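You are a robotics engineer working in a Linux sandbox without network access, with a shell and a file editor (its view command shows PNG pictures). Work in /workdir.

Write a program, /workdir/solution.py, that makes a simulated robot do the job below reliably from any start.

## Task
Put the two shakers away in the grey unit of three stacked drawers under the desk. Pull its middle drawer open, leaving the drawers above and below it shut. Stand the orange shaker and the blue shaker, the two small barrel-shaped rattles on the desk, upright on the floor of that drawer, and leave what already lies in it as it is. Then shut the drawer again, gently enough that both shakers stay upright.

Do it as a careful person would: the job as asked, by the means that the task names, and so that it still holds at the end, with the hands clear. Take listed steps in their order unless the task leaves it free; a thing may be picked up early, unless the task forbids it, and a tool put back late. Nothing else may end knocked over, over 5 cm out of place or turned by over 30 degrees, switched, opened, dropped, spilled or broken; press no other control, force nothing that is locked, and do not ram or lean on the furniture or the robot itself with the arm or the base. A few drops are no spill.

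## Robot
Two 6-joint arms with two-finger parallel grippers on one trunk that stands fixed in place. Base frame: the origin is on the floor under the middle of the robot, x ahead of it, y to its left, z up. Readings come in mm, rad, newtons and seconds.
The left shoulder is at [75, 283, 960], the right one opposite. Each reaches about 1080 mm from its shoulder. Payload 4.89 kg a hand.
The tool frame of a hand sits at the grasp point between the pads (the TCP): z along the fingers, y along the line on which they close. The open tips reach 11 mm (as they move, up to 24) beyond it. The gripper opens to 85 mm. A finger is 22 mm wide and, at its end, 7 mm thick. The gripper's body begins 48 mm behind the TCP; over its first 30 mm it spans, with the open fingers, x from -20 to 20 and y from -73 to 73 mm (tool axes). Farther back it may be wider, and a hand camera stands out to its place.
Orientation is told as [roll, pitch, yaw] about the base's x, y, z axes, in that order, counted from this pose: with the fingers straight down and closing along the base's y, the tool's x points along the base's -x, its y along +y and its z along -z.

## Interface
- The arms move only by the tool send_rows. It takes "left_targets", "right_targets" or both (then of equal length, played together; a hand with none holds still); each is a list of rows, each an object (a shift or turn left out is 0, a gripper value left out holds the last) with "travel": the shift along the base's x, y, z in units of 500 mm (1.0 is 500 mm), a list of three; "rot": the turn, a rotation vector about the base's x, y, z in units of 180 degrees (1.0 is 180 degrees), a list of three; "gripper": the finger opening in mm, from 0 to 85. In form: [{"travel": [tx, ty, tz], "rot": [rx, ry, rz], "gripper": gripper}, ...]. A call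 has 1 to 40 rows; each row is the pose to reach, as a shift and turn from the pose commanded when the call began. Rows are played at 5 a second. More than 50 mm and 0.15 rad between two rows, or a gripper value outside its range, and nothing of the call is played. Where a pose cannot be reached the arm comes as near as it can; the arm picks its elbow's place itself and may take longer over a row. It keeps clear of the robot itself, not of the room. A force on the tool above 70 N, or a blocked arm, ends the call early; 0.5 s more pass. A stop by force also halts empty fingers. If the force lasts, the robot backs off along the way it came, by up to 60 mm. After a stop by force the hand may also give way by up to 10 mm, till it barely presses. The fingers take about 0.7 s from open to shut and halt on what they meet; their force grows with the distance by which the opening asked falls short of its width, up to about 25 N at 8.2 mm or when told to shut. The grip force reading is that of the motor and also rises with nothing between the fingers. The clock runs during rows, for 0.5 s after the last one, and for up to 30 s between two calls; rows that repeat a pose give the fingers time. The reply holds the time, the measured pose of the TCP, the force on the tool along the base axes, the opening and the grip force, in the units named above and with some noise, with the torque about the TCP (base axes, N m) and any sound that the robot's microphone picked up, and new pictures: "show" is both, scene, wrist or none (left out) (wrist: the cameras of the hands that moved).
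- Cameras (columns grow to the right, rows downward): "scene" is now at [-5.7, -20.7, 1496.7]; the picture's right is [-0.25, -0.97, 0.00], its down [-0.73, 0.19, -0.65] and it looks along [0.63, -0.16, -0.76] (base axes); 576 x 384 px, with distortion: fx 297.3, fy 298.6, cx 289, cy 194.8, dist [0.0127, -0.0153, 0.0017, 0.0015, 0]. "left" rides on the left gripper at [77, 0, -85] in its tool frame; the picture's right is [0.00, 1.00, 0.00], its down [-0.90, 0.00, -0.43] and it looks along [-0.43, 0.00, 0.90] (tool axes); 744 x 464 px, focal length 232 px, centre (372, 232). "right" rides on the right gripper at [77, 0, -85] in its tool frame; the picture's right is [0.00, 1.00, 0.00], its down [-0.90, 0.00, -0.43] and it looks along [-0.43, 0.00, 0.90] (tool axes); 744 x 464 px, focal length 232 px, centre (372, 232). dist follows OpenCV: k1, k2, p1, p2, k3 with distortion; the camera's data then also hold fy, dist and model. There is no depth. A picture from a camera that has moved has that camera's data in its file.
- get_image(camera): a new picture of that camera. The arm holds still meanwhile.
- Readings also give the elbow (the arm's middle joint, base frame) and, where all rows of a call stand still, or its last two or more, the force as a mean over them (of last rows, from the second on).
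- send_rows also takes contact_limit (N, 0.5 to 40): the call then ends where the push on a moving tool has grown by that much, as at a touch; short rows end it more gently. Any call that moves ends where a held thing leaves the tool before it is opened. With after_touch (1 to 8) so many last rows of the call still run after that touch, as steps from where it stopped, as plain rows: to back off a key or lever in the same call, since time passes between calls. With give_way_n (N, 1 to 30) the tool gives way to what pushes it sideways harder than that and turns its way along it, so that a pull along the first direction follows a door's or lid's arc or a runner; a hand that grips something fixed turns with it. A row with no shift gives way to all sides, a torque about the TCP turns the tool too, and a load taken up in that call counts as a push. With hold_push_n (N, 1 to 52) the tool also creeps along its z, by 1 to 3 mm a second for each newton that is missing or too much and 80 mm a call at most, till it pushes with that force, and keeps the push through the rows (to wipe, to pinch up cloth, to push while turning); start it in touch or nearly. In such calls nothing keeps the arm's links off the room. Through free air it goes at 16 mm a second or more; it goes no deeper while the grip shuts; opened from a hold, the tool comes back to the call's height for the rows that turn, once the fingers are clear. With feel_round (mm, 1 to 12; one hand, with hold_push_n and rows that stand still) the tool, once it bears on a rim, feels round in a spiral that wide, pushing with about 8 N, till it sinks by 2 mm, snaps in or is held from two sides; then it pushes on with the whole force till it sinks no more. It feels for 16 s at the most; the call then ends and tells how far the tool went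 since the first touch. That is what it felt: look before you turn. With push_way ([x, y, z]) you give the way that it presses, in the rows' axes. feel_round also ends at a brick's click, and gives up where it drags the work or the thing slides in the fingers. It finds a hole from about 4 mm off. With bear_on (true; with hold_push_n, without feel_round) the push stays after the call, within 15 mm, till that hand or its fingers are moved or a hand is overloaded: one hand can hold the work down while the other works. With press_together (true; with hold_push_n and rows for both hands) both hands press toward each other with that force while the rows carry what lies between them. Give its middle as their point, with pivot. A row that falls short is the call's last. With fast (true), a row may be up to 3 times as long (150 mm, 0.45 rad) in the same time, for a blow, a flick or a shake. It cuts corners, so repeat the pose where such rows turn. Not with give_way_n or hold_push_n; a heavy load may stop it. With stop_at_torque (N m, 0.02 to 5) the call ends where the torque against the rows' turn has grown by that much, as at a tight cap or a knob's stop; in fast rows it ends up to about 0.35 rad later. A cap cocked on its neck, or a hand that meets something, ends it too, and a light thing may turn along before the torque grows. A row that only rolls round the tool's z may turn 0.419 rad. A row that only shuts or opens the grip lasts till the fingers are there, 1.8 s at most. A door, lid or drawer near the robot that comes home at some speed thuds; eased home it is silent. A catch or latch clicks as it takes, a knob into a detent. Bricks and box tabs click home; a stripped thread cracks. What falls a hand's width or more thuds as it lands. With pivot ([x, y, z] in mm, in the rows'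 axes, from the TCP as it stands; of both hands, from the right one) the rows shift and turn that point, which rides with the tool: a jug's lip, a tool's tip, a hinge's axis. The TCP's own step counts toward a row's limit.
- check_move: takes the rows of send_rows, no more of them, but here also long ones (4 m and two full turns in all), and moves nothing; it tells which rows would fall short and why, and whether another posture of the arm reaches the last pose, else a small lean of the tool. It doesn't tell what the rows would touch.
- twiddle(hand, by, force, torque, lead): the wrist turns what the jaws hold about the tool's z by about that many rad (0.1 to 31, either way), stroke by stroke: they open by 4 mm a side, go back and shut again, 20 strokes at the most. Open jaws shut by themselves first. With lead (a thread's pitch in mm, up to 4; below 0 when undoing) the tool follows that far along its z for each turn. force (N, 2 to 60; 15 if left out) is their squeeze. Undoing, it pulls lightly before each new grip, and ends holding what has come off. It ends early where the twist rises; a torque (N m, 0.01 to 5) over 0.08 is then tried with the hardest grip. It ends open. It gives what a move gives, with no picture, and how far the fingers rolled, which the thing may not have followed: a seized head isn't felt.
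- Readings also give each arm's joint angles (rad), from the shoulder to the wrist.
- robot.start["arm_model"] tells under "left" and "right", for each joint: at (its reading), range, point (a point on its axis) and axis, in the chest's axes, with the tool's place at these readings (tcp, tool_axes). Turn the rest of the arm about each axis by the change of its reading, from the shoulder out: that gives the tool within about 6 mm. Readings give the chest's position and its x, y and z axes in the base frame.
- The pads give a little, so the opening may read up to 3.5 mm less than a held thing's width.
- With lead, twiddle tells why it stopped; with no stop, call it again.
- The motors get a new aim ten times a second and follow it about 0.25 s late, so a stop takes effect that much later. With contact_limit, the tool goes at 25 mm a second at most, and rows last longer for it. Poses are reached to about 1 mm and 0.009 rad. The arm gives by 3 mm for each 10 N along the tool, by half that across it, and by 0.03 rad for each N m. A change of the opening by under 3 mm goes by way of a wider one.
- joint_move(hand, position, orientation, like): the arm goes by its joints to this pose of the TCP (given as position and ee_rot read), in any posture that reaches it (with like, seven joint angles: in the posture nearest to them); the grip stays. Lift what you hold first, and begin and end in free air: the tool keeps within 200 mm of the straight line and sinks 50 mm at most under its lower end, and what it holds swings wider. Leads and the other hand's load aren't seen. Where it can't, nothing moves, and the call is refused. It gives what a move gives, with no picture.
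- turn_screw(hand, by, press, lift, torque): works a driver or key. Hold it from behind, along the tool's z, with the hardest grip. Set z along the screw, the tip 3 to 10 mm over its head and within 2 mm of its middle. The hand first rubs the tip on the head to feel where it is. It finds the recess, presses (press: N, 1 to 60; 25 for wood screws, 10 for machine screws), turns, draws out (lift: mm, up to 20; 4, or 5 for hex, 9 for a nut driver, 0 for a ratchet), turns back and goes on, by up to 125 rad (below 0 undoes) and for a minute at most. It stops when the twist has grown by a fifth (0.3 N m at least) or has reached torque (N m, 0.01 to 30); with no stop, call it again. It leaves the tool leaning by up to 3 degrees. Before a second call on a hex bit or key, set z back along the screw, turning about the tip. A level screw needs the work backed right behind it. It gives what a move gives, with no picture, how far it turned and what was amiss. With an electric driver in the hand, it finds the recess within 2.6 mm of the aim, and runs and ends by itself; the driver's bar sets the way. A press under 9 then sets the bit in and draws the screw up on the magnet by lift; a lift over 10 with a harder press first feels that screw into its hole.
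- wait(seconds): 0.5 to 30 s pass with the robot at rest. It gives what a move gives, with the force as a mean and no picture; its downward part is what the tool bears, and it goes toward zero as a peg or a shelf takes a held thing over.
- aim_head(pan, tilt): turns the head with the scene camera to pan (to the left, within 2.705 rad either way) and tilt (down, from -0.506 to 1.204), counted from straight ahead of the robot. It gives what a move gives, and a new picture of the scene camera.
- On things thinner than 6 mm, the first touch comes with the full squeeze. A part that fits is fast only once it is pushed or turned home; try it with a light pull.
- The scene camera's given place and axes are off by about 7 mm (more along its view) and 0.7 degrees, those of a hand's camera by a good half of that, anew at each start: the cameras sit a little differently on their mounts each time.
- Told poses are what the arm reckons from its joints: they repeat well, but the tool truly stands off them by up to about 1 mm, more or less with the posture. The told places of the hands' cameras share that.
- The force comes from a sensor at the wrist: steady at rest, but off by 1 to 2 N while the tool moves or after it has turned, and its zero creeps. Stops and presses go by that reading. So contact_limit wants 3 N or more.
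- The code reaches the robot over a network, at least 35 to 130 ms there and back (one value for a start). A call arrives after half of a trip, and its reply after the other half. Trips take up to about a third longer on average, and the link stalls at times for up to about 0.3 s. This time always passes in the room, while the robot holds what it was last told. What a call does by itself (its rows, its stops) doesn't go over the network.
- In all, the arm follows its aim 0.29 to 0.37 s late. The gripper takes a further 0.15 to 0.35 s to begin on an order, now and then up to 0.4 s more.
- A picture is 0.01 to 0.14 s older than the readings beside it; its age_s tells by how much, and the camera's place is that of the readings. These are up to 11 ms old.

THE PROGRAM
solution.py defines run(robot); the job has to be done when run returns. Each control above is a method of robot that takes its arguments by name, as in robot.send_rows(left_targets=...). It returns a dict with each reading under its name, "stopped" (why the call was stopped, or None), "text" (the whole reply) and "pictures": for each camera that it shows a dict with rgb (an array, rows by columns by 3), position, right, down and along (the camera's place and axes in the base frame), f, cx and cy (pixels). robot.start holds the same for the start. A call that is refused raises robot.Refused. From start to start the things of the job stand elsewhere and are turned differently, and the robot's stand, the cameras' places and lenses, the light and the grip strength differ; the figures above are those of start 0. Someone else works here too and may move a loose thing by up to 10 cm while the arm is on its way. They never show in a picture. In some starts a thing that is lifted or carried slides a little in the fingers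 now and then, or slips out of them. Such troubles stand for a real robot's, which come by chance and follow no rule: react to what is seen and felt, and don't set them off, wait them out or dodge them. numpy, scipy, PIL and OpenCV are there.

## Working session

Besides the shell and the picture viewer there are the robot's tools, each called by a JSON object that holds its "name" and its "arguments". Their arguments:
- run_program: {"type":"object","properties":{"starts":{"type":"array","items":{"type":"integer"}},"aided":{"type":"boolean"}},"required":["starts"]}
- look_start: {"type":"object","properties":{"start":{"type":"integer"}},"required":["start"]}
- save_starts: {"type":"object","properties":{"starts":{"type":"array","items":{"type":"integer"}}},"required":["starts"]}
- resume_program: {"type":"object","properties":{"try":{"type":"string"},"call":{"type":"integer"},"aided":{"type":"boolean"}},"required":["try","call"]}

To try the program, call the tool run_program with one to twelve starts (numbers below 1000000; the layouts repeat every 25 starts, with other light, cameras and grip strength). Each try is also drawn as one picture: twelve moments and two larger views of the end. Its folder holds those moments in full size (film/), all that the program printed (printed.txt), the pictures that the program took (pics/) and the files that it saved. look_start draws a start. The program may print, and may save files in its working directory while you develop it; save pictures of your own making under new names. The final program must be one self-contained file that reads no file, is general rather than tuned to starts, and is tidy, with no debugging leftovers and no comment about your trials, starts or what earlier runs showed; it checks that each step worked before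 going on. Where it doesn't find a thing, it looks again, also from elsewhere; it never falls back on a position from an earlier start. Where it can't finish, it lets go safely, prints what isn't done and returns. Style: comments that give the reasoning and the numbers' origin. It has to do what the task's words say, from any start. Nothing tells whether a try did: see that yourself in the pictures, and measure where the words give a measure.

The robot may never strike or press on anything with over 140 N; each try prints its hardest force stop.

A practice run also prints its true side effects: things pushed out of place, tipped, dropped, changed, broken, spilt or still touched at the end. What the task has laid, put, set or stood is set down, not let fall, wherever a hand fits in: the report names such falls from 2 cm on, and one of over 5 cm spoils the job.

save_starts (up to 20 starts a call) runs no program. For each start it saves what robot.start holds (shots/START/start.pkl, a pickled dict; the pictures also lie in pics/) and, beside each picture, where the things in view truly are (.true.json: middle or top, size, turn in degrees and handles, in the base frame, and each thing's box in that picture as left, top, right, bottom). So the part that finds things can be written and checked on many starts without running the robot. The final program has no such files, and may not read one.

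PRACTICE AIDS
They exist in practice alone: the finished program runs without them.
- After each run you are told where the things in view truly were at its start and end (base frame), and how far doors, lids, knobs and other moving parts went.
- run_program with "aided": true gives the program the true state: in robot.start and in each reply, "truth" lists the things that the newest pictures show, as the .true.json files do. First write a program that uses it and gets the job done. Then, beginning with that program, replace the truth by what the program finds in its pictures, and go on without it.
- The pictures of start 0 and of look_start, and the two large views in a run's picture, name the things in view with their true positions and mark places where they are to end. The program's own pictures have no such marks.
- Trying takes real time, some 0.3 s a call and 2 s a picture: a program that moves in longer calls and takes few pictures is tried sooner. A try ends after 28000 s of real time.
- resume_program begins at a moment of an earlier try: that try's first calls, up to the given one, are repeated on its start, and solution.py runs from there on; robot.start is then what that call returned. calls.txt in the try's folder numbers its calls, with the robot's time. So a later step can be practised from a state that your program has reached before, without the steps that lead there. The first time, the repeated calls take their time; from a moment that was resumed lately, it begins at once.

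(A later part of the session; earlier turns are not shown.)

```bash
cd /workdir/dev; cat src/c_move.py src/d_view.py src/e_shaker.py
```

```text
# ---------------------------------------------------------------- moving

def other_hand(hand):
    return "right" if hand == "left" else "left"


def straight(start, end, spacing=5.0):
    """Closely spaced poses from one (position, axes) to another."""
    turn = Rotation.from_matrix(end[1] @ start[1].T).as_rotvec()
    count = 2 + int(max(np.linalg.norm(end[0] - start[0]), 300 * np.linalg.norm(turn)) / spacing)
    t = np.linspace(0, 1, count)[:, None]
    return start[0] + t * (end[0] - start[0]), Rotation.from_rotvec(t * turn).as_matrix() @ start[1]


def joint_line(a, b, spacing=0.02):
    return np.linspace(a, b, 2 + int(np.abs(b - a).max() / spacing))


class Driver:
    """The robot with its latest readings, and moves that keep clear of the room."""

    def __init__(self, robot):
        self.robot, self.now, self.room = robot, dict(robot.start), None
        self.random = np.random.default_rng(0)
        self.shifts = {hand: [] for hand in HANDS}
        for hand in HANDS:
            self.view_of(hand, robot.start["pictures"][hand])

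    def call(self, control, **arguments):
        reply = getattr(self.robot, control)(**arguments)
        self.now.update(reply)
        return reply

    def view_of(self, hand, picture):
        """The first pictures that show the fingers wide open also serve to place that camera."""
        if self.opening(hand) > 84 and len(self.shifts[hand]) < 5:
            contrast, shift = camera_shift(View(picture), *self.pose(hand))
            if contrast > 0.65:
                self.shifts[hand].append(shift)
        return View(picture, np.median(self.shifts[hand] or np.zeros((1, 3)), 0))

    def look(self, hand):
        return self.view_of(hand, self.call("get_image", camera=hand)["pictures"][hand])

    def pose(self, hand):
        turn = Rotation.from_euler("xyz", self.now[hand + "_ee_rot"]).as_matrix()
        return np.array(self.now[hand + "_position"], float), turn @ FINGERS_DOWN

    def joints(self, hand):
        # The readings list seven angles; the third stands for a joint that this arm lacks.
        return np.delete(np.array(self.now[hand + "_joint angles"], float), 2)

    def opening(self, hand):
        return self.now[hand + "_width"]

    def force(self, hand):
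        return np.array(self.now[hand + "_contact_force"], float)

    def ease(self, hand, q, opening=85.0, skip=None, other_q=None):
        """How comfortable joint angles are: 1 or more is ample, 0 is at a limit or in touch."""
        other = other_hand(hand)
        parts = arm_balls(other, self.joints(other) if other_q is None else other_q, 85.0)
        balls = [np.concatenate(column) for column in zip(*parts)]
        flat = q.reshape(-1, 6)
        ease = joint_ease(flat)
        inside = np.flatnonzero(ease > 0)
        for some in np.array_split(inside, 1 + len(inside) // 500):
            if len(some):
                gap = self.room.gap(hand, flat[some], opening, balls, skip)
                ease[some] = np.minimum(ease[some], gap / GOOD_GAP)
        return ease.reshape(q.shape[:-1])

    def set_opening(self, hand, opening):
        return self.call("send_rows", **{hand + "_targets": [{"gripper": float(opening)}]})

    def follow(self, hand, path, step=40.0, opening=None, **options):
        """Play closely spaced poses at about step mm a row. Returns why it stopped, or None."""
        positions, axes = path
        shifts = np.linalg.norm(np.diff(positions, axis=0), axis=1)
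        turns = Rotation.from_matrix(axes[1:] @ np.swapaxes(axes[:-1], 1, 2)).magnitude()
        # Up to 45 mm and 0.12 rad a row stay under the limits of 50 mm and 0.15 rad.
        rows_used = np.r_[0, np.cumsum(np.maximum(shifts / step, turns / 0.12) + 1e-9)]
        # Speed up and slow down over two rows, so that nothing held or carried is jolted.
        speeds = np.ones(int(rows_used[-1]) + 3)
        speeds[[1, -2]], speeds[[0, -1]] = 0.7, 0.3
        marks = np.minimum(np.cumsum(speeds) / speeds.sum() * rows_used[-1], rows_used[-1])
        places = np.stack([np.interp(marks, rows_used, c) for c in positions.T], 1)
        frames = Slerp(rows_used, Rotation.from_matrix(axes))(marks).as_matrix()
        for some in np.array_split(np.arange(len(marks)), 1 + (len(marks) - 1) // 40):
            position, frame = self.pose(hand)
            rows = [{"travel": ((places[i] - position) / 500).tolist(),
                     "rot": (Rotation.from_matrix(frames[i] @ frame.T).as_rotvec() / np.pi).tolist()}
                    for i in some]
            if opening is not None:
                rows[0]["gripper"] = float(opening)
            stopped = self.call("send_rows", **{hand + "_targets": rows}, **options)["stopped"]
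            if stopped:
                return stopped
        return None

    def move_to(self, hand, position, axes=None, **options):
        start = self.pose(hand)
        return self.follow(hand, straight(start, (position, start[1] if axes is None else axes)), **options)

    def move_by(self, hand, shift, **options):
        return self.move_to(hand, self.pose(hand)[0] + shift, **options)

    def withdraw(self, hand, skip):
        """Take the hand up and away from the shaker named skip, by a straight way that is clear."""
        position, axes = self.pose(hand)
        rise = 150 if position[2] < UNIT_TOP else 70

        def worst(shift):
            q = joints_for(hand, *straight((position, axes), (position + shift, axes), 10))
            return min(0.2, self.ease(hand, q[1:], self.opening(hand), skip).min())

        self.move_by(hand, max([rise * UP, 70 * UP, -100 * axes[:, 2]], key=worst), step=25)

    def route(self, hand, goal, opening):
        """Joint angles from here to the goal, by way of random clear postures where needed."""
        start = self.joints(hand)
        ends = self.ease(hand, np.array([start, goal]), opening)
        for wanted in (1.5, 1.0, 0.6, 0.3):
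            nodes = start + (goal - start) * self.random.uniform(0, 1, (400, 1))
            nodes += self.random.normal(0, 1, nodes.shape) * self.random.uniform(0.1, 0.6, (400, 1))
            nodes = np.vstack([start, goal, nodes[self.ease(hand, nodes, opening) > wanted][:150]])
            # The joints near the shoulder sweep most, so their turns cost most.
            lengths = cdist(*[nodes * [3, 3, 2.5, 1.2, 1, 0.5]] * 2) + 0.05
            checked = set()
            for _ in range(300):
                before = dijkstra(lengths, indices=1, return_predecessors=True)[1]
                stops = [0]
                while stops[-1] > 1 or stops == [0]:
                    stops.append(before[stops[-1]])
                if stops[-1] != 1:
                    break
                for a, b in sorted(set(zip(stops, stops[1:])) - checked):
                    line = joint_line(nodes[a], nodes[b], 0.03)
                    # Close to a tight start or goal, no more room is asked than there is.
                    need = np.min([np.full(len(line), wanted)]
                                  + [ends[i] - 0.1 + 2 * np.abs(line - nodes[i]).max(1) for i in (0, 1)], 0)
                    if (self.ease(hand, line, opening) < need).any():
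                        lengths[a, b] = lengths[b, a] = np.inf
                        break
                    checked.add((a, b))
                else:
                    return np.vstack([joint_line(nodes[a], nodes[b]) for a, b in zip(stops, stops[1:])])
        raise Failed(f"no clear way for the {hand} arm")

    def travel(self, hand, goal, opening=85.0):
        """Take the empty hand through free air to these joint angles."""
        if np.abs(goal - self.joints(hand)).max() < 0.01:
            return
        way = self.route(hand, goal, max(opening, self.opening(hand)))
        stopped = self.follow(hand, tool_pose(hand, way), opening=opening)
        if stopped or np.linalg.norm(self.pose(hand)[0] - tool_pose(hand, goal)[0]) > 15:
            raise Failed(f"the {hand} arm did not arrive ({stopped or 'fell short'})")


# ---------------------------------------------------------------- pictures

# The hand camera's place and its axes (right, down, along, as columns) in the tool frame.
CAMERA_AT = np.array([77.0, 0.0, -85.0])
CAMERA_AXES = np.array([[0.0, 1.0, 0.0], [-0.902, 0.0, -0.431], [-0.431, 0.0, 0.902]]).T
FINGER_ROW = 268        # the fingers show in a hand camera's picture from this row down


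def lattice(*ranges):
    """All combinations of the values, as rows."""
    return np.stack(np.meshgrid(*ranges, indexing="ij"), -1).reshape(-1, len(ranges))


def climb(score, start, steps, rounds):
    """(score, parameters) at the nearest peak: a grid search that halves its steps."""
    offsets = lattice(*[[0, -1, 1]] * len(steps)) * steps
    best = np.array(start, float)
    for _ in range(rounds):
        for _ in range(6):
            scores = score(best + offsets)
            step = offsets[np.argmax(scores)]
            best += step
            if not step.any():
                break
        offsets = offsets / 2
    return scores.max(), best


class View:
    """A picture with its camera's geometry; shift corrects its place, in the camera's axes."""

    def __init__(self, picture, shift=(0.0, 0.0, 0.0)):
        self.axes = np.array([picture["right"], picture["down"], picture["along"]], float).T
        self.position = np.array(picture["position"], float) + self.axes @ shift
        self.focal = np.array([picture["f"], picture.get("fy", picture["f"])])
        self.centre = np.array([picture["cx"], picture["cy"]])
        self.dist = picture.get("dist")
        # In logarithms a change of light adds the same everywhere; the 8 tames dark grain.
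        self.log = np.log(cv2.GaussianBlur(picture["rgb"].astype(np.float32), (0, 0), 0.7) + 8)
        self.light = self.log.mean(-1)

    def project(self, points):
        """Pixels (column, row) of points in the base frame; far outside for those behind."""
        local = (points - self.position) @ self.axes
        xy = local[..., :2] / np.maximum(local[..., 2:], 1.0)
        if self.dist is not None:
            k1, k2, p1, p2, k3 = self.dist
            r = np.minimum(dot(xy, xy), 3.0)[..., None]
            xy = xy * (1 + r * (k1 + r * (k2 + r * k3)) + 2 * (xy @ [p2, p1])[..., None]) + r * [p2, p1]
        return np.where(local[..., 2:] > 1.0, xy * self.focal + self.centre, -1e4)

    def sample(self, image, points, outside=0.0):
        """The values of a one-channel image of this view where the points show."""
        pixels = self.project(points)
        return map_coordinates(image, [pixels[..., 1], pixels[..., 0]], order=1, cval=outside)

    def pixel_size(self, point):
        """The mm that one pixel spans at this point."""
        return max(50.0, (point - self.position) @ self.axes[:, 2]) / self.focal[0]


def camera_shift(view, position, axes):
    """(contrast, shift): how far a hand camera sits from its told place, in its own axes.

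    Each fingertip shows the camera a pale flank of known size. Fitting the two flanks takes
    out the mount's error of several mm, which is most of the error near the fingers."""
    y, z = np.array([44.5, 50.0]), np.array([-26.0, 10.0])      # with the fingers wide open
    along, across = np.linspace(*z, 10)[1:-1], np.linspace(*y, 5)[1:-1]
    edge = np.vstack([lattice([11], y[:1], along), lattice([11], y[1:], along),
                      lattice([11], across, z[:1]), lattice([11], across, z[1:])])
    inward = np.repeat([[0, 1, 0], [0, -1, 0], [0, 0, 1], [0, 0, -1]], [8, 8, 3, 3], 0)
    edge, inward = (np.vstack([a, a * [1, -1, 1]]) @ axes.T for a in (edge, inward))

    def contrast(shifts, reach):
        points = position + edge - (shifts @ view.axes.T)[:, None]
        step = view.sample(view.light, points + reach * inward) - view.sample(view.light, points - reach * inward)
        # The inner edge borders the dark pad. The others may border anything, even white.
        step = np.where(np.arange(len(edge)) % 22 < 8, step, 0.7 * np.abs(step))
        return np.clip(step, -0.3, 0.3).mean(1) / 0.3

    shifts = lattice(np.arange(-10.0, 11), np.arange(-10.0, 11), np.arange(-15.0, 16, 1.5))
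    start = shifts[np.argmax(contrast(shifts, 1.0))]
    return climb(lambda shifts: contrast(shifts, 0.7), start, [0.5, 0.5, 0.5], 2)


# ---------------------------------------------------------------- seeing the drawer unit

def bar_scores(view, poses, height, count):
    """For rows of (x, y, yaw), up to 1: how well a bar there matches a bright streak."""
    middle = np.c_[poses[:, :2], np.full(len(poses), height)]
    along = np.c_[-np.sin(poses[:, 2]), np.cos(poses[:, 2]), np.zeros(len(poses))]
    across = unit(np.cross(along, middle - view.position))
    pixel, half = view.pixel_size(middle.mean(0)), BAR_LENGTH / 2

    def streak(lengths):
        points = middle[:, None] + lengths[:, None] * along[:, None]
        a, b, c, d = (view.sample(view.light, points + width * across[:, None], 6.0)
                      for width in (-1.8, 1.8, -BAR_RADIUS - 1.5 * pixel, BAR_RADIUS + 1.5 * pixel))
        # The polished bar's core is some 7 mm wide and at least half as bright again as the front.
        return np.clip((np.minimum((a + b) / 2, 5.6) - np.maximum(c, d)) / 0.5, 0, 1).mean(1)

    beyond = np.outer([-1, 1], half + pixel + np.array([0, 6, 12])).ravel()
    return streak(np.linspace(pixel - half, half - pixel, count)) - 0.3 * streak(beyond)


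def find_unit(view, middle, reach, yaws):
    """(score, (x, y, yaw)) of three bars above each other, within reach of the point middle."""
    pixel = view.pixel_size(np.r_[middle[:2], BAR_HEIGHTS[1]])
    # The yaws are only worth trying where all three heights show something thin and bright.
    size = 2 * int(2 + 2 * BAR_RADIUS / pixel) + 1
    thin = cv2.morphologyEx(view.light, cv2.MORPH_TOPHAT, np.ones((size, size), np.uint8))
    thin = cv2.dilate(thin, np.ones((3, 3), np.uint8))
    offsets = np.arange(-reach, reach, max(4.0, 1.4 * pixel))
    places = middle[:2] + lattice(offsets, offsets)
    hint = np.min([view.sample(thin, np.c_[places, np.full(len(places), z)]) for z in BAR_HEIGHTS], 0)
    places = places[np.argsort(-hint)[:800]]
    poses = np.c_[np.repeat(places, len(yaws), 0), np.tile(yaws, len(places))]

    def score(poses, count):
        each = np.array([bar_scores(view, poses, z, count) for z in BAR_HEIGHTS])
        return (each.mean(0) + each.min(0)) / 2

    starts = poses[np.argsort(-score(poses, 8))[:6]]
    return max((climb(lambda poses: score(poses, 30), start, [pixel, pixel, 0.03], 4) for start in starts),
               key=lambda found: found[0])


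def find_bar(view, room, reach):
    """(score, u): how far the middle bar stands from where the room has it, seen from close."""
    shifts = np.arange(-reach, reach, 0.5)
    places = room.to_base([-room.pulled, 0, 0]) + np.outer(shifts, room.inward)
    scores = bar_scores(view, np.c_[places[:, :2], np.full(len(shifts), room.yaw)], BAR_HEIGHTS[1], 30)
    # The peak is flat-topped, so its middle is surer than its highest point.
    weights = np.maximum(scores - 0.5 * scores.max(), 0) * (np.abs(shifts - shifts[np.argmax(scores)]) < 12)
    return scores.max(), (weights @ shifts) / (weights.sum() + 1e-9)

# ---------------------------------------------------------------- seeing the shakers

BAND, BEVEL = 15.0, 5.0     # half the height of the dark band; the radius of the rounded ends
# On which side of the axis each point of a shaker's outline lies.
OUTLINE_SIDES = np.r_[np.repeat([-1, 1], 6), np.tile(np.sign(np.arange(-3, 4)), 3), np.repeat([1, -1], 7)]


def tint(view, name):
    """How much more orange, or more blue, each pixel is than grey is in the room's warm light.

    Grey things lie near 0 (they get warmer with shade), a shaker at 0.3 to 0.8. Orange is
    told by green against blue, because the reddish floor has little of that."""
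    red, green, blue = np.moveaxis(view.log, -1, 0)
    if name == "orange":
        return green - blue + 0.08 * view.light - 0.6
    return blue - red - 0.15 * view.light + 1.16


def outlines(eye, centres, axes):
    """Where shakers' coloured parts end as seen from eye: points, outward normals, lengths."""
    towards = eye - centres
    axes = axes * np.where(dot(towards, axes) < 0, -1, 1)[:, None]       # towards the eye's end
    aside = towards - axes * dot(towards, axes)[:, None] + 1e-6
    limb = np.arccos(np.minimum(SHAKER_RADIUS / np.linalg.norm(aside, axis=1, keepdims=True), 0.999))
    # Both flanks, both borders of the band, the far end's near arc and the near end's far arc.
    counts, end = [12, 7, 7, 7, 14], SHAKER_HEIGHT / 2 - BEVEL
    angle = np.hstack([limb * np.repeat([-1, 1], 6), limb * np.tile(np.linspace(-0.8, 0.8, 7), 3),
                       limb + (2 * np.pi - 2 * limb) * np.linspace(0.04, 0.96, 14)])[..., None]
    height = np.r_[np.tile([-33, -26, -19, 19, 26, 33], 2), np.repeat([BAND, -BAND, -end, end], counts[1:])]
    bevel, sign = np.repeat([[0, 0, 0, BEVEL, BEVEL], [1, 1, -1, 1, 1]], counts, 1)[..., None]
    axes, front = axes[:, None], unit(aside)[:, None]
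    radial = np.cos(angle) * front + np.sin(angle) * np.cross(axes, front)
    points = centres[:, None] + height[:, None] * axes + (SHAKER_RADIUS - bevel) * radial
    pieces = np.cross(axes, radial) * SHAKER_RADIUS * np.repeat(
        np.hstack([limb, 2 * limb / 7, (np.pi - limb) / 7]), [12, 21, 14], 1)[..., None]
    pieces[:, :12] = 7 * axes * np.repeat([-1, 1], 6)[:, None]
    rays = eye - points
    seen = sign * np.cross(pieces, rays) / dot(rays, rays)[..., None]
    return points + bevel * unit(seen), unit(seen), np.linalg.norm(seen, axis=-1)


def fit_shaker(views, name, pose_of, starts, steps):
    """(score, Shaker) that best fits the views; the score is 1 where all of the outline shows.

    pose_of turns rows of parameters into (middles, axes); starts are rows worth trying."""
    shades = [tint(view, name) for view in views]
    centres, axes = pose_of(starts)
    pixel = views[0].pixel_size(centres.mean(0))

    def match(rows, reach):
        shown, whole = 0, 0
        for view, shade in zip(views, shades):
            points, normals, lengths = outlines(view.position, *pose_of(rows))
            inner = view.sample(shade, points - reach * normals)
            step = np.clip(inner - view.sample(shade, points + reach * normals, 9.0), -0.1, 0.4) / 0.4
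            shown, whole = shown + step * np.clip(inner / 0.2, 0, 1) * lengths, whole + lengths.sum(1)
        return shown, whole

    def merit(rows, reach):
        # Seen end-on, half a shaker passes for a whole one: so more outline counts for more.
        shown, whole = match(rows, reach)
        return shown.sum(1) / whole ** 0.3

    hint = np.max([views[0].sample(shades[0], centres + h * axes) for h in (-30, 30)], 0)
    starts = starts[hint >= min(0.12, hint.max())]
    merits = np.concatenate([merit(rows, 5.0) for rows in np.array_split(starts, 1 + len(starts) // 2000)])
    found = []
    for _ in range(4):
        rows = starts[np.argmax(merits)]
        merits[(np.abs(starts - rows) < 2.5 * np.array(steps)).all(1)] = -1
        # A wide reach across the outline draws the fit in; a narrow one makes it exact.
        for reach, scale in ((max(3.0, 1.2 * pixel), 0.5), (max(1.0, 1.2 * pixel), 0.15)):
            rows = climb(lambda rows: merit(rows, reach), rows, scale * np.array(steps), 2)[1]
        found.append(rows)
    # The corner of a brown packet matches one flank and one end: so the worse side counts.
    shown, whole = match(np.array(found), max(2.0, 1.5 * pixel))
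    scores = (shown.sum(1) - np.abs(shown @ OUTLINE_SIDES)) / whole
    best = np.argmax(scores * whole ** 0.7)
    return scores[best], Shaker(*(a[best] for a in pose_of(np.array(found))))


def find_shaker(view, name, room, low, high, level):
    """(score, Shaker) standing or lying at this level, between the corners low and high (u, v)."""
    def standing(rows):
        centres = room.to_base(np.c_[rows, np.full(len(rows), level + SHAKER_HEIGHT / 2)])
        return centres, UP + 0 * centres

    def lying(rows):
        centres = room.to_base(np.c_[rows[:, :2], np.full(len(rows), level + SHAKER_RADIUS)])
        return centres, turned(UP, rows[:, 2])[..., 0]

    headings = np.arange(0, np.pi, np.pi / 12)
    fits = [fit_shaker([view], name, standing, lattice(*map(np.arange, low, high, [6.0, 6.0])), [6.0, 6.0]),
            fit_shaker([view], name, lying, lattice(*map(np.arange, low, high, [8.0, 8.0]), headings), [8.0, 8.0, 0.25])]
    # A lying shaker shows its flanks squarely and scores higher, and so do things that mimic it.
    fits[1] = (fits[1][0] - 0.12, fits[1][1])
    note('fit', name, *[(round(float(f[0]), 2), room.to_unit(f[1].centre).round().tolist()) for f in fits])
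    return max(fits, key=lambda fit: fit[0])


def find_again(view, name, shaker):
    """(score, Shaker) close to where this one is, at the same height and slope."""
    def shifted(rows):
        return shaker.centre + rows * [1, 1, 0], turned(UP, rows[:, 2]) @ shaker.axis

    return fit_shaker([view], name, shifted, lattice([-6.0, 0, 6], [-6.0, 0, 6], [0]), [4.0, 4.0, 0.1])


def find_resting(views, name, shaker):
    """How a shaker rests that the first view took for standing or lying on the level.

    It may be on top of something, up to 24 mm high, which only several views can tell."""
    ray = views[0].position - shaker.centre
    shifts = np.array([ray / ray[2], [1, 0, 0], [0, 1, 0]])
    across = unit(np.cross(shaker.axis, ray))
    slopes = np.array([across, np.cross(shaker.axis, across)])

    def free(rows):
        return shaker.centre + rows[:, :3] @ shifts, unit(shaker.axis + rows[:, 3:] @ slopes)

    starts = lattice(np.arange(0.0, 31, 6), [-6, 0, 6], [-6, 0, 6], [-0.15, 0, 0.15], np.arange(-0.6, 0.7, 0.15))
    found = fit_shaker(views, name, free, starts, [6.0, 6.0, 6.0, 0.15, 0.15])[1]
    note('resting', found.centre - shaker.centre, found.axis @ shaker.axis, found.axis[2])
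    # Within the cameras' error of the level, the level is the better guess.
    return found if found.centre[2] > shaker.centre[2] + 5 else find_again(views[-1], name, shaker)[1]


def find_slide(view, name, position):
    """(score, mm) by which an upright shaker has slid down from its grip at position."""
    def sunk(rows):
        return position - (GRIP_RISE + rows) * UP, UP + 0 * rows

    score, shaker = fit_shaker([view], name, sunk, lattice(np.arange(-12.0, 60, 4)), [4.0])
    return score, position[2] - GRIP_RISE - shaker.centre[2]


def label_sense(view, shaker):
    """Above 0 where the label says that the shaker's axis points to its cap, below 0 if not.

    The two ends are alike. But the label's upper word is some 6 mm longer at each end than
    its lower one, and this returns by how many mm the line nearer the axis' head is longer."""
    towards = view.position - shaker.centre
    front = unit(towards - (towards @ shaker.axis) * shaker.axis)
    heights, around = np.arange(-22.0, 23), turned(shaker.axis, np.arange(-22, 23) / SHAKER_RADIUS) @ front
    light = view.sample(view.light, shaker.centre + heights[:, None, None] * shaker.axis + SHAKER_RADIUS * around)
    # Print is bright and short along the axis, unlike the gloss and the coloured parts.
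    ink = cv2.morphologyEx(light, cv2.MORPH_TOPHAT, np.ones((13, 1), np.uint8)) > 0.3
    ink = cv2.morphologyEx(ink.astype(np.uint8), cv2.MORPH_CLOSE, np.ones((1, 4), np.uint8))
    return float(np.subtract(*(ink[np.abs(heights - line) <= 2].any(0).sum() for line in (7, -7))))


# ---------------------------------------------------------------- seeing what is free

def map_floor(view, room):
    """Enter into the room's map which parts of the drawer's floor this view shows free or taken.

    The white cable and plug differ from the pale floor only by their thin dark outlines, which
    are darker than both their sides, as the edge of a shadow is not."""
    cells = room.floor_corner() + CELL * lattice(*map(np.arange, room.free.shape))
    points = room.to_base(np.c_[cells, np.full(len(cells), DRAWER_FLOOR)])
    pixels = view.project(points)
    shown = ((pixels > 2) & (pixels < [view.light.shape[1] - 3, FINGER_ROW])).all(1) & (cells[:, 0] < FRONT)
    rays = unit(points - view.position)
    for shaker in room.shakers.values():
        for centre in shaker.balls()[0]:
            shown &= np.linalg.norm(np.cross(rays, centre - view.position), axis=1) > SHAKER_RADIUS + 12
    if not shown.any():
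        return
    pale = np.median(view.sample(view.light, points[shown]))
    creases = cv2.morphologyEx(view.light, cv2.MORPH_BLACKHAT, np.ones((5, 5), np.uint8))
    # Grain reaches 0.03 and an outline 0.1 or more; no shadow is three times darker than the floor.
    taken = (creases > 0.055) | (view.light < pale - 1.1) | (tint(view, "orange") > 0.25)
    taken = cv2.dilate(taken.astype(np.float32), np.ones((2, 2), np.uint8))
    room.free.flat[shown] = view.sample(taken, points[shown]) < 0.5
```

```bash
cd /workdir/dev; cat src/f_plan.py
```

```text
# ---------------------------------------------------------------- choosing poses

BAR_OPENING = 34.0      # 11 mm of play on each side of the bar, and the tips still miss the front
BAR_DEPTH = 6.0         # the bar lies this far beyond the TCP: mid-pad when the fingers are shut
GRIP_RISE = 10.0        # above a shaker's middle: its cap then stays 13 mm from the palm
HOVER = 100.0           # from here the tips clear a shaker's cap, and it is in mid-picture
LOW_RISE = 20.0         # a carried shaker's foot clears a pen, and has not far to fall
HIGH_RISE = 120.0       # its foot passes 30 mm over the other's cap
RELEASE_OPENING = 66.0  # 12 mm of play on each side of a shaker that has been set down
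NARROW_OPENING = 56.0   # 7 mm of play, for a fallen one that may be near a wall
GATE = 35.0             # the u at which a shaker leaves the desk: it can still be stood there


def rest_joints(hand):
    """High beside its own shoulder, out of the other arm's way and the head camera's view."""
    side = HANDS[hand]
    return joints_for(hand, np.array([430.0, 470.0 * side, 1080.0]), turned(UP, 0.3 * side) @ FINGERS_DOWN)


def viewpoint(driver, points, eyes):
    """(number of the eye, hand, joints) that best shows the points to a hand camera, or None.

    Earlier eyes are preferred. The fingers fill the picture's bottom and leave the part from
    45 degrees above its middle to 9 below, so that part is aimed at the points."""
    best = None
    rolls = np.radians(np.arange(0, 360, 15))
    for rank, eye in enumerate(eyes):
        along = unit(points.mean(0) - eye)
        right = turned(along, rolls) @ unit(np.cross(along, UP + 0.2 * driver.room.inward))
        camera = np.stack([right, np.cross(along, right), along + 0 * right], -1)
        camera = camera @ turned([1, 0, 0], np.radians(-17))
        x, y, z = np.moveaxis((points - eye) @ camera, -1, 0)
        missed = ((np.abs(x) > 1.5 * z) | (y < -0.95 * z) | (y > 0.14 * z)).mean(1)
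        axes = camera @ CAMERA_AXES.T
        for hand in HANDS:
            other = other_hand(hand)
            q = joints_for(hand, eye - axes @ CAMERA_AT, axes)
            ease = driver.ease(hand, q, other_q=rest_joints(other))
            travel = np.abs(q - driver.joints(hand)).max(1) + np.abs(rest_joints(other) - driver.joints(other)).max()
            cost = np.where(ease > 0.8, 0.3 * rank + 6 * missed - np.minimum(ease, 2.0) + 0.2 * travel, np.inf)
            i = np.argmin(cost)
            if cost[i] < (best[0] if best else np.inf):
                best = (cost[i], (rank, hand, q[i]))


def bar_grip(driver):
    """The best way to hold the shut drawer's bar: (hand, position, axes, length of the pull).

    The fingers close across the bar, slanting down because the shoulders are far above it.
    Tilt and swing are searched, since the hand must fit under the desk at the start of the
    pull and clear the robot's own column at its end."""
    room = driver.room
    tilt, swing, flip, offset = (a.ravel()[:, None] for a in np.meshgrid(
        np.radians(np.arange(32, 66, 4)), np.radians(np.arange(-30, 31, 10)), [1, -1], [-30, 0, 30]))
    ahead = np.sin(tilt) * room.inward - np.cos(tilt) * UP
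    axes = tool_axes(ahead * np.cos(swing) + room.leftward * np.sin(swing),
                     flip * (np.cos(tilt) * room.inward + np.sin(tilt) * UP))
    grips = room.to_base([0, 0, BAR_HEIGHTS[1]]) + offset * room.leftward - BAR_DEPTH * axes[..., 2]
    best = (0.0, None)
    for hand in HANDS:
        def ease_at(shift):
            return driver.ease(hand, joints_for(hand, grips + shift, axes), BAR_OPENING,
                               other_q=rest_joints(other_hand(hand)))
        ease = np.minimum(ease_at(0), ease_at(-80 * axes[..., 2]))
        # The runners end at 405 mm. The longer the pull, the more floor is open to the hand.
        for pull in (80, 160, 230, 300, 330, 360, 385):
            ease = np.minimum(ease, ease_at(-pull * room.inward))
            leaving = np.minimum(ease, ease_at(-pull * room.inward - 45 * axes[..., 2]))
            merit = np.minimum(leaving, 1.2) + (pull - 385) / 200 - 0.2 * np.abs(swing[:, 0]) - np.abs(offset[:, 0]) / 600
            i = np.argmax(np.where(leaving > 0.3, merit, -9))
            if pull >= 300 and leaving[i] > 0.3 and (best[1] is None or merit[i] > best[0]):
                best = (merit[i], (hand, grips[i], axes[i], float(pull)))
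    if best[1] is None:
        raise Failed("neither arm can pull the drawer far enough")
    note('bar grip', best[0], best[1][0], room.to_unit(best[1][1]), best[1][2][:, 2] @ room.axes, best[1][3])
    return best[1]


class Move:
    """How a hand takes a shaker: its opening on the way in, and its poses from there on."""

    def __init__(self, hand, opening, *legs):
        self.hand, self.opening = hand, opening
        self.positions, self.frames = (np.concatenate(column) for column in zip(*legs))

    def part(self, first, last):
        """The poses between two indices, in either direction."""
        indices = np.linspace(first, last, abs(last - first) + 1).round().astype(int)
        return self.positions[indices], self.frames[indices]

    def is_smooth(self):
        q = joints_for(self.hand, self.positions, self.frames)
        return np.abs(np.diff(q, axis=0)).max() < 0.6 and joint_ease(q).min() > 0.2

    def ease(self, driver, name):
        q = joints_for(self.hand, self.positions[::2], self.frames[::2])
        return driver.ease(self.hand, q, 2 * SHAKER_RADIUS, name, rest_joints(other_hand(self.hand)))


def resting_places(room, level, name, headings=None, deepest=DESK_EDGE - 55):
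    """(cost, middles, axes) of free places for a shaker: standing, or lying at these headings.

    deepest limits u in the drawer: a hand that comes from above must get past the desk's edge."""
    if level == DESK_TOP:
        middle = room.to_unit(room.shakers[name].centre)[1]
        places = lattice(np.arange(30.0, 240, 30), middle + np.arange(-150, 151, 30))
    else:
        low = room.floor_corner()
        places = lattice(np.arange(low[0], deepest, 14), np.arange(low[1], -low[1], 14))
    axes = UP[None] if headings is None else turned(UP, headings)[..., 0]
    height = level + (SHAKER_HEIGHT / 2 if headings is None else SHAKER_RADIUS)
    middles = np.repeat(room.to_base(np.c_[places, np.full(len(places), height)]), len(axes), 0)
    axes = np.tile(axes, (len(places), 1))
    # A lying one also needs room for its ends, and for a finger on each side.
    reaches = [0 * axes, 26 * axes, -26 * axes, 14 * np.cross(UP, axes), 14 * np.cross(axes, UP)]
    play = room.clearance(middles + np.array(reaches), level, name).min(0) - SHAKER_RADIUS
    order = np.argsort(-play)[:np.count_nonzero(play > (10 if headings is None else 4))]
    return -np.minimum(play[order], 40) / 25, middles[order], axes[order]


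def spread(places, spacing, count):
    """The first so many of these (cost, middles, axes) that keep this far from each other."""
    ends = np.c_[places[1], SHAKER_HEIGHT * places[2]]
    left, kept = np.arange(len(ends)), []
    while len(left) and len(kept) < count:
        kept.append(left[0])
        left = left[np.linalg.norm(ends[left] - ends[left[0]], axis=1) > spacing]
    return [column[kept] for column in places]


# ---------------------------------------------------------------- from the desk to the drawer

def carry_path(room, start, end, turn, lane, rise, early):
    """Poses from start (position, axes) up by rise, across and down to the position end.

    The hand turns about the vertical only, so what it holds stays upright; if early, it has
    done so before it leaves the desk. A shaker that slips must land where it can be taken
    again: it goes low over the desk, and leaves that straight above the drawer."""
    a, b = room.to_unit(start[0]), room.to_unit(end)
    height, gate = a[2] + rise, min(a[0], GATE)
    door = np.clip(a[1], *np.clip([b[1] - 40, b[1] + 40], -90, 90))
    detour = [] if lane is None else [[lane, a[1], height], [lane, door, height]]
    corners = np.array([a, [a[0], a[1], height], *detour, [gate, door, height],
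                        [max(b[0], -130), door, height], b + 190 * UP, b])
    along = np.r_[0, np.cumsum(np.linalg.norm(np.diff(corners, axis=0), axis=1) + 1e-3)]
    # The turn is a fourth coordinate, with 100 mm for a radian.
    corners = np.c_[corners, np.interp(along, along[[1, -4 if early else -2]], [0, 100 * turn])]
    points = np.vstack([np.linspace(p, q, 2 + int(np.linalg.norm(q - p) / 12)) for p, q in zip(corners, corners[1:])])
    return room.to_base(points[:, :3]), turned(UP, points[:, 3] / 100) @ start[1]


def set_downs(driver, hand, name, axes, spots):
    """(cost, position, turn) for standing a shaker, held with these axes, on one of the spots."""
    costs, middles = spots
    turns = np.radians(np.arange(-180, 180, 15))
    ease = np.full((len(middles), len(turns)), 1.3)
    for rise in (0, 100, 200):
        i, j = np.nonzero(ease > 0.4)
        q = joints_for(hand, middles[i] + (GRIP_RISE + rise) * UP, turned(UP, turns[j]) @ axes)
        ease[i, j] = np.minimum(ease[i, j], driver.ease(hand, q, RELEASE_OPENING, name, rest_joints(other_hand(hand))))
    return [(costs[i] - ease[i, j], middles[i] + GRIP_RISE * UP, turns[j]) for i, j in zip(*np.nonzero(ease > 0.4))]


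def best_carry(driver, hand, name, start, choices):
    """(cost, Move) of the best of the set-downs to which the whole way is clear, or None."""
    room = driver.room
    ranked = sorted(((cost + 0.15 * abs(whole), position, whole) for cost, position, turn in choices
                     for whole in (turn, turn - np.copysign(2 * np.pi, turn))), key=lambda choice: choice[0])
    # Low and direct, or low round the other shaker along a lane (a value of u), or else over it.
    routes = [(0.0, None, LOW_RISE), (0.1, 130, LOW_RISE), (0.1, 50, LOW_RISE), (0.15, 210, LOW_RISE),
              (0.3, 10, LOW_RISE), (1.5, None, HIGH_RISE)]
    ways = sorted(((extra + late, lane, rise, not late) for extra, lane, rise in routes for late in (0.0, 0.4)),
                  key=lambda way: way[0])
    others = np.array([c for n, s in room.shakers.items() if n != name for c in s.balls()[0]]).reshape(-1, 1, 3)
    best, effort = None, 0
    for cost, position, turn in ranked:
        if effort > 500 or (best and cost > best[0]):
            break
        for extra, *way in ways:
            if best and cost + extra > best[0]:
                break
            move, effort = Move(hand, 85.0, carry_path(room, start, position, turn, *way)), effort + 1
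            apart = np.abs(move.positions - GRIP_RISE * UP - others)
            brushes = (np.hypot(apart[..., 0], apart[..., 1]) < 2 * SHAKER_RADIUS + 15) & (apart[..., 2] < 80)
            if brushes.any() or not move.is_smooth():
                continue
            ease, effort = move.ease(driver, name).min(), effort + 15
            total = cost + extra + max(0.0, 1.0 - ease)
            if ease > 0.35 and (best is None or total < best[0]):
                best = (total, move)
    return best


def standing_grips(driver, name):
    """(cost, hand, axes, slant) for taking a shaker that stands on the desk, best first.

    The fingers always close level, so that the pads keep it upright. The hand comes from
    straight above where it can, and slants only as far as the reach demands."""
    position = driver.room.shakers[name].centre + GRIP_RISE * UP
    slant, yaw = np.radians(lattice([0, 12, 24, 32, 40, 48, 56, 66, -12, -24, -32, -40], np.arange(0, 360, 15))).T
    axes = turned(UP, yaw) @ turned([0, 1, 0], slant) @ FINGERS_DOWN
    stops = position - np.multiply.outer([0, HOVER / 2, HOVER], axes[..., 2])
    choices = []
    for hand in HANDS:
        q = joints_for(hand, stops, axes)
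        ease = driver.ease(hand, q, 85.0, name, rest_joints(other_hand(hand))).min(0)
        ease[np.ptp(q[..., 5], axis=0) > 1] = -1
        cost = 1.5 * np.abs(slant) - np.minimum(ease, 1.3) + 0.1 * np.abs(q[2, :, 5])
        # Fingers that close along the desk's edge keep off the things behind the shaker.
        cost += 0.3 * np.abs(axes[..., 1] @ driver.room.inward)
        choices += [(cost[i], hand, axes[i], slant[i]) for i in np.flatnonzero(ease > 0.4)]
    return sorted(choices, key=lambda choice: choice[0])


def plan_transfer(driver, name):
    """The best Move that takes an upright shaker from the desk into the drawer, or None."""
    spots = [column[:80] for column in resting_places(driver.room, DRAWER_FLOOR, name)[:2]]
    position = driver.room.shakers[name].centre + GRIP_RISE * UP
    best, known, tried = None, {}, Counter()
    for cost, hand, axes, slant in standing_grips(driver, name):
        if not len(spots[0]) or (best and cost + spots[0][0] - 1.3 > best[0]):
            break
        tried[hand, slant] += 1
        if tried[hand, slant] > 3:
            continue
        # Grips of one slant differ by a turn about the vertical, so they share their set-downs.
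        if (hand, slant) not in known:
            known[hand, slant] = axes, set_downs(driver, hand, name, axes, spots)
        first, choices = known[hand, slant]
        ahead = Rotation.from_matrix(axes @ first.T).as_rotvec()[2]
        choices = [(c, p, (turn - ahead + np.pi) % (2 * np.pi) - np.pi) for c, p, turn in choices]
        carry = best_carry(driver, hand, name, (position, axes), choices)
        if carry and (best is None or cost + carry[0] < best[0]):
            best = (cost + carry[0], carry[1])
            note('transfer', name, hand, np.degrees(slant).round(), round(cost, 2), round(carry[0], 2), driver.room.to_unit(carry[1].positions[-1]))


# ---------------------------------------------------------------- righting a fallen shaker

def shaker_grips():
    """Rows of (lean, flip, slide, rise) that tell how a hand may hold a shaker across its barrel.

    The hand is on one side of the barrel and leans from there towards the cap; flip puts the
    camera before or behind. The TCP is slide mm towards the cap and rise mm towards that side."""
    grips = lattice(np.radians([-54, -46, -38, -30, -15, 0, 15, 30, 38, 46, 54, 70, 90]), [1, -1],
                    [-22, -11, 0, 11, 22], [0, 7, 15])
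    lean, _, slide, rise = grips.T
    # The palm is 48 mm behind the TCP, and the fingertips, on a shaker, 22 mm beyond it.
    rim = SHAKER_HEIGHT / 2 * np.abs(np.sin(lean)) - slide * np.sin(lean) + (SHAKER_RADIUS - rise) * np.cos(lean)
    return grips[(rim < 41) & (rise <= 16 * np.cos(lean)) & ((rise > 0) == (lean < 1.0))]


def hold_poses(middles, axes, sides, grips):
    """The TCP's poses for shakers (rows) that are held from these sides with these grips (columns)."""
    lean, flip, slide, rise = grips.T[..., None]
    middles, axes, sides = middles[:, None], axes[:, None], sides[:, None]
    return (middles + slide * axes + rise * sides,
            tool_axes(-np.cos(lean) * sides - np.sin(lean) * axes, flip * np.cross(sides, axes)))


def hold_costs(driver, hand, name, poses, least, rises):
    """What it costs to reach these poses and leave them again; infinite with less ease than least."""
    room, (positions, frames) = driver.room, poses
    level = room.shakers[name].level
    # The fingertips' corners, open and shut on a shaker: the fingers grow longer as they shut.
    corners = np.vstack([lattice([-11, 11], [-half, half], [reach]) for half, reach in ((35, 20), (28, 22.5))])
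    tips = positions[..., None, :] + corners @ np.swapaxes(frames, -1, -2)
    ease = np.where(room.tip_gap(tips).min(-1) > 2.5, 1.0, -1.0)
    for back, rise in [(0, 0), (HOVER, 0), (HOVER / 2, 0)] + [(0, rise) for rise in rises]:
        live = ease > least
        q = joints_for(hand, positions[live] - back * frames[live][..., 2] + rise * UP, frames[live])
        ease[live] = np.minimum(ease[live], driver.ease(hand, q, NARROW_OPENING, name, rest_joints(other_hand(hand))))
    # Low fingertips may come down on what lies about, which is 8 to 24 mm high.
    crowded = (room.clearance(tips, level, name) < 3) * np.clip((level + 24 - tips[..., 2]) / 20, 0, 1)
    return np.where(ease > least, 1.0 - ease + crowded.max(-1), np.inf)


def turning_move(driver, hand, name, start, end):
    """A Move between two poses by way of the least height at which the shaker can turn, or None."""
    shaker = driver.room.shakers[name]
    held = (shaker.balls()[0] - start[0]) @ start[1]
    for height in shaker.level + np.array([80, 110, 150, 210]):
        for way in (UP, -start[1][:, 2]):
            a = (start[0] + way * (height - start[0][2]) / way[2], start[1])
            b = (np.r_[end[0][:2], height], end[1])
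            # The tool turns as it would if the joints did so evenly, which keeps them in range.
            frames = tool_pose(hand, joint_line(joints_for(hand, *a), joints_for(hand, *b), 0.04))[1]
            across = np.linspace(a[0], b[0], len(frames)), frames
            move = Move(hand, NARROW_OPENING, straight(start, a, 10), across, straight(b, end, 10))
            if (driver.room.held_gap(across[0][:, None] + held @ np.swapaxes(frames, 1, 2), name) > 2
                    and move.is_smooth() and move.ease(driver, name).min() > 0.1):
                return move
    return None


def plan_righting(driver, name):
    """The first Move of the cheapest chain that stands a shaker upright on a free place, or None.

    Only a hand that leans far over the cap can stand a lying shaker between the drawer's walls.
    Where there is no room for that, the shaker is first laid somewhere better."""
    room, random = driver.room, driver.random
    shaker, grips = room.shakers[name], shaker_grips()
    around = turned(UP, np.radians(np.arange(0, 360, 20)))[..., 0]
    sides = around if shaker.stands else turned(shaker.axis, np.radians([0, 12, -12, 23, -23])) @ UP
    sides = unit(sides - np.outer(sides @ shaker.axis, shaker.axis))
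    starts = hold_poses(shaker.centre + 0 * sides, shaker.axis + 0 * sides, sides, grips)
    # Chance breaks ties, so that a grip which has failed is not simply tried again.
    taking = {hand: hold_costs(driver, hand, name, starts, 0.12, ()) + random.uniform(0, 0.2, len(grips))
              + 0.03 * grips[:, 3] + 0.01 * np.abs(grips[:, 2]) for hand in HANDS}
    spots = spread(resting_places(room, shaker.level, name, None, -10), 35, 18)
    beds = spread(resting_places(room, shaker.level, name, np.radians(np.arange(0, 360, 15)), -10), 45, 160)
    costs, middles, axes = (np.concatenate([np.repeat(a, len(around), 0), b]) for a, b in zip(spots, beds))
    if not len(spots[0]) or np.isinf(list(taking.values())).all():
        return None
    lying = axes[:, 2] < 0.5
    ends = hold_poses(middles, axes, np.vstack([np.tile(around, (len(spots[0]), 1)), UP + 0 * beds[1]]), grips)
    putting = {hand: hold_costs(driver, hand, name, ends, 0.3, (75, 150)) for hand in HANDS}
    # What is still to pay from each place: for a lying one a further move, counted as 2.
    onward = np.where(lying, np.inf, 0.3 * costs)
    for _ in range(2):
        via = [(cost + (cost + onward[:, None]).min(0)).min(1) for cost in putting.values()]
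        onward = np.where(lying, 2 + 0.5 * (costs + 1.6) + np.min(via, 0), onward)
    choices = []
    for hand in HANDS:
        total = taking[hand].min(0) + putting[hand] + onward[:, None]
        # The two best places for each grip, so that one bad grip does not use up the tries.
        choices += [(total[i, j], hand, np.argmin(taking[hand][:, j]), i, j)
                    for j in range(len(grips)) for i in np.argsort(total[:, j])[:2] if total[i, j] < np.inf]
    for cost, hand, side, place, grip in sorted(choices)[:40]:
        move = turning_move(driver, hand, name, [a[side, grip] for a in starts], [a[place, grip] for a in ends])
        if move:
            note('right', name, hand, 'cost', round(cost, 2), 'side', side, 'grip', grips[grip] * [57.3, 1, 1, 1], 'to', room.to_unit(middles[place]), axes[place] @ room.axes, 'top', move.positions[:, 2].max())
            return move
    note('no righting', len(choices), len(spots[0]), len(beds[0]))
    return None


def nudge_strokes(room, name):
    """The way from a lying shaker towards open floor, and the fingertips' stroke that moves it.

    It is rolled that way, but first slid lengthwise if it would roll into something."""
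    shaker = room.shakers[name]
    middle = room.to_base([100 if shaker.level == DESK_TOP else (room.floor_corner()[0] - 30) / 2, 0, 0])
    way = unit(np.cross(UP, shaker.axis))
    way *= np.sign(way @ (middle - shaker.centre))
    along = np.cross(way, UP)

    def free(lengthwise, sideways):
        points = shaker.centre + lattice(lengthwise, sideways) @ [along, way]
        return room.clearance(points, shaker.level, name).min() > 5

    for shift in sorted(np.arange(-140, 141, 20), key=abs):
        track = np.sign(shift) * np.arange(50, abs(shift) + 50, 8)
        if free(shift + np.arange(-42, 43, 7), np.arange(28, 80, 7)) and (not shift or free(track, [0, 10])):
            return way, np.clip(shift, -60, 60) * along if shift else 36 * way
    return way, 36 * way


def plan_nudge(driver, name):
    """A Move that drags a lying shaker to where it can be gripped, under the shut tips, or None.

    The hand closes along the barrel, so it turns its thin side to a wall, and it leans towards
    the open floor, so it reaches under the top drawer."""
    room, shaker = driver.room, driver.room.shakers[name]
    way, stroke = nudge_strokes(room, name)
    rows = lattice(np.radians([0, 10, 20, 30, 40, 50, 58]), np.radians([0, 15, -15, 30, -30]), [1, -1],
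                   [0, 15, -15, 28, -28], [-8, 4])
    # The tips' lower edge starts 8 mm behind the barrel's top, or beside a wall 4 mm before it.
    # A stroke of 36 mm rolls the barrel by half that, so it stays under the tips.
    rows = rows[(rows[:, 4] < 0) | (rows[:, 0] < 0.4)]
    lean, askew, flip, slide, offset = rows.T[..., None]
    axes = tool_axes(-np.cos(lean) * UP - np.sin(lean) * way - np.tan(askew) * shaker.axis, flip * shaker.axis)
    # Shut, the tips end 24 mm beyond the TCP and span 22 by 14 mm.
    corners = lattice([-11, 11], [-7, 7], [24]) @ np.swapaxes(axes, 1, 2)
    lowest = corners[np.arange(len(rows)), np.argmin(corners @ (UP - 0.01 * way), 1)]
    positions = shaker.centre + slide * shaker.axis + offset * way + (SHAKER_RADIUS - 1) * UP - lowest
    stops = positions + np.array([0 * positions, stroke + 0 * positions, -HOVER / 2 * axes[..., 2], -HOVER * axes[..., 2]])
    free = room.tip_gap(positions[:, None] + corners).min(1) > 1.5
    best = (np.inf, None)
    for hand in HANDS:
        ease = driver.ease(hand, joints_for(hand, stops, axes), 0.0, name, rest_joints(other_hand(hand))).min(0)
        cost = np.abs(rows) @ [0.4, 1.0, 0, 0.01, -0.03] - np.minimum(ease, 0.7) + driver.random.uniform(0, 0.1, len(rows))
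        cost[~free | (ease < 0.2)] = np.inf
        i = np.argmin(cost)
        if cost[i] < best[0]:
            best = (cost[i], Move(hand, 0.0, straight((stops[0, i], axes[i]), (stops[1, i], axes[i]))))
            note('nudge', stroke @ room.axes, hand, rows[i] * [57.3, 57.3, 1, 1, 1], round(ease[i], 2))
    return best[1]
```

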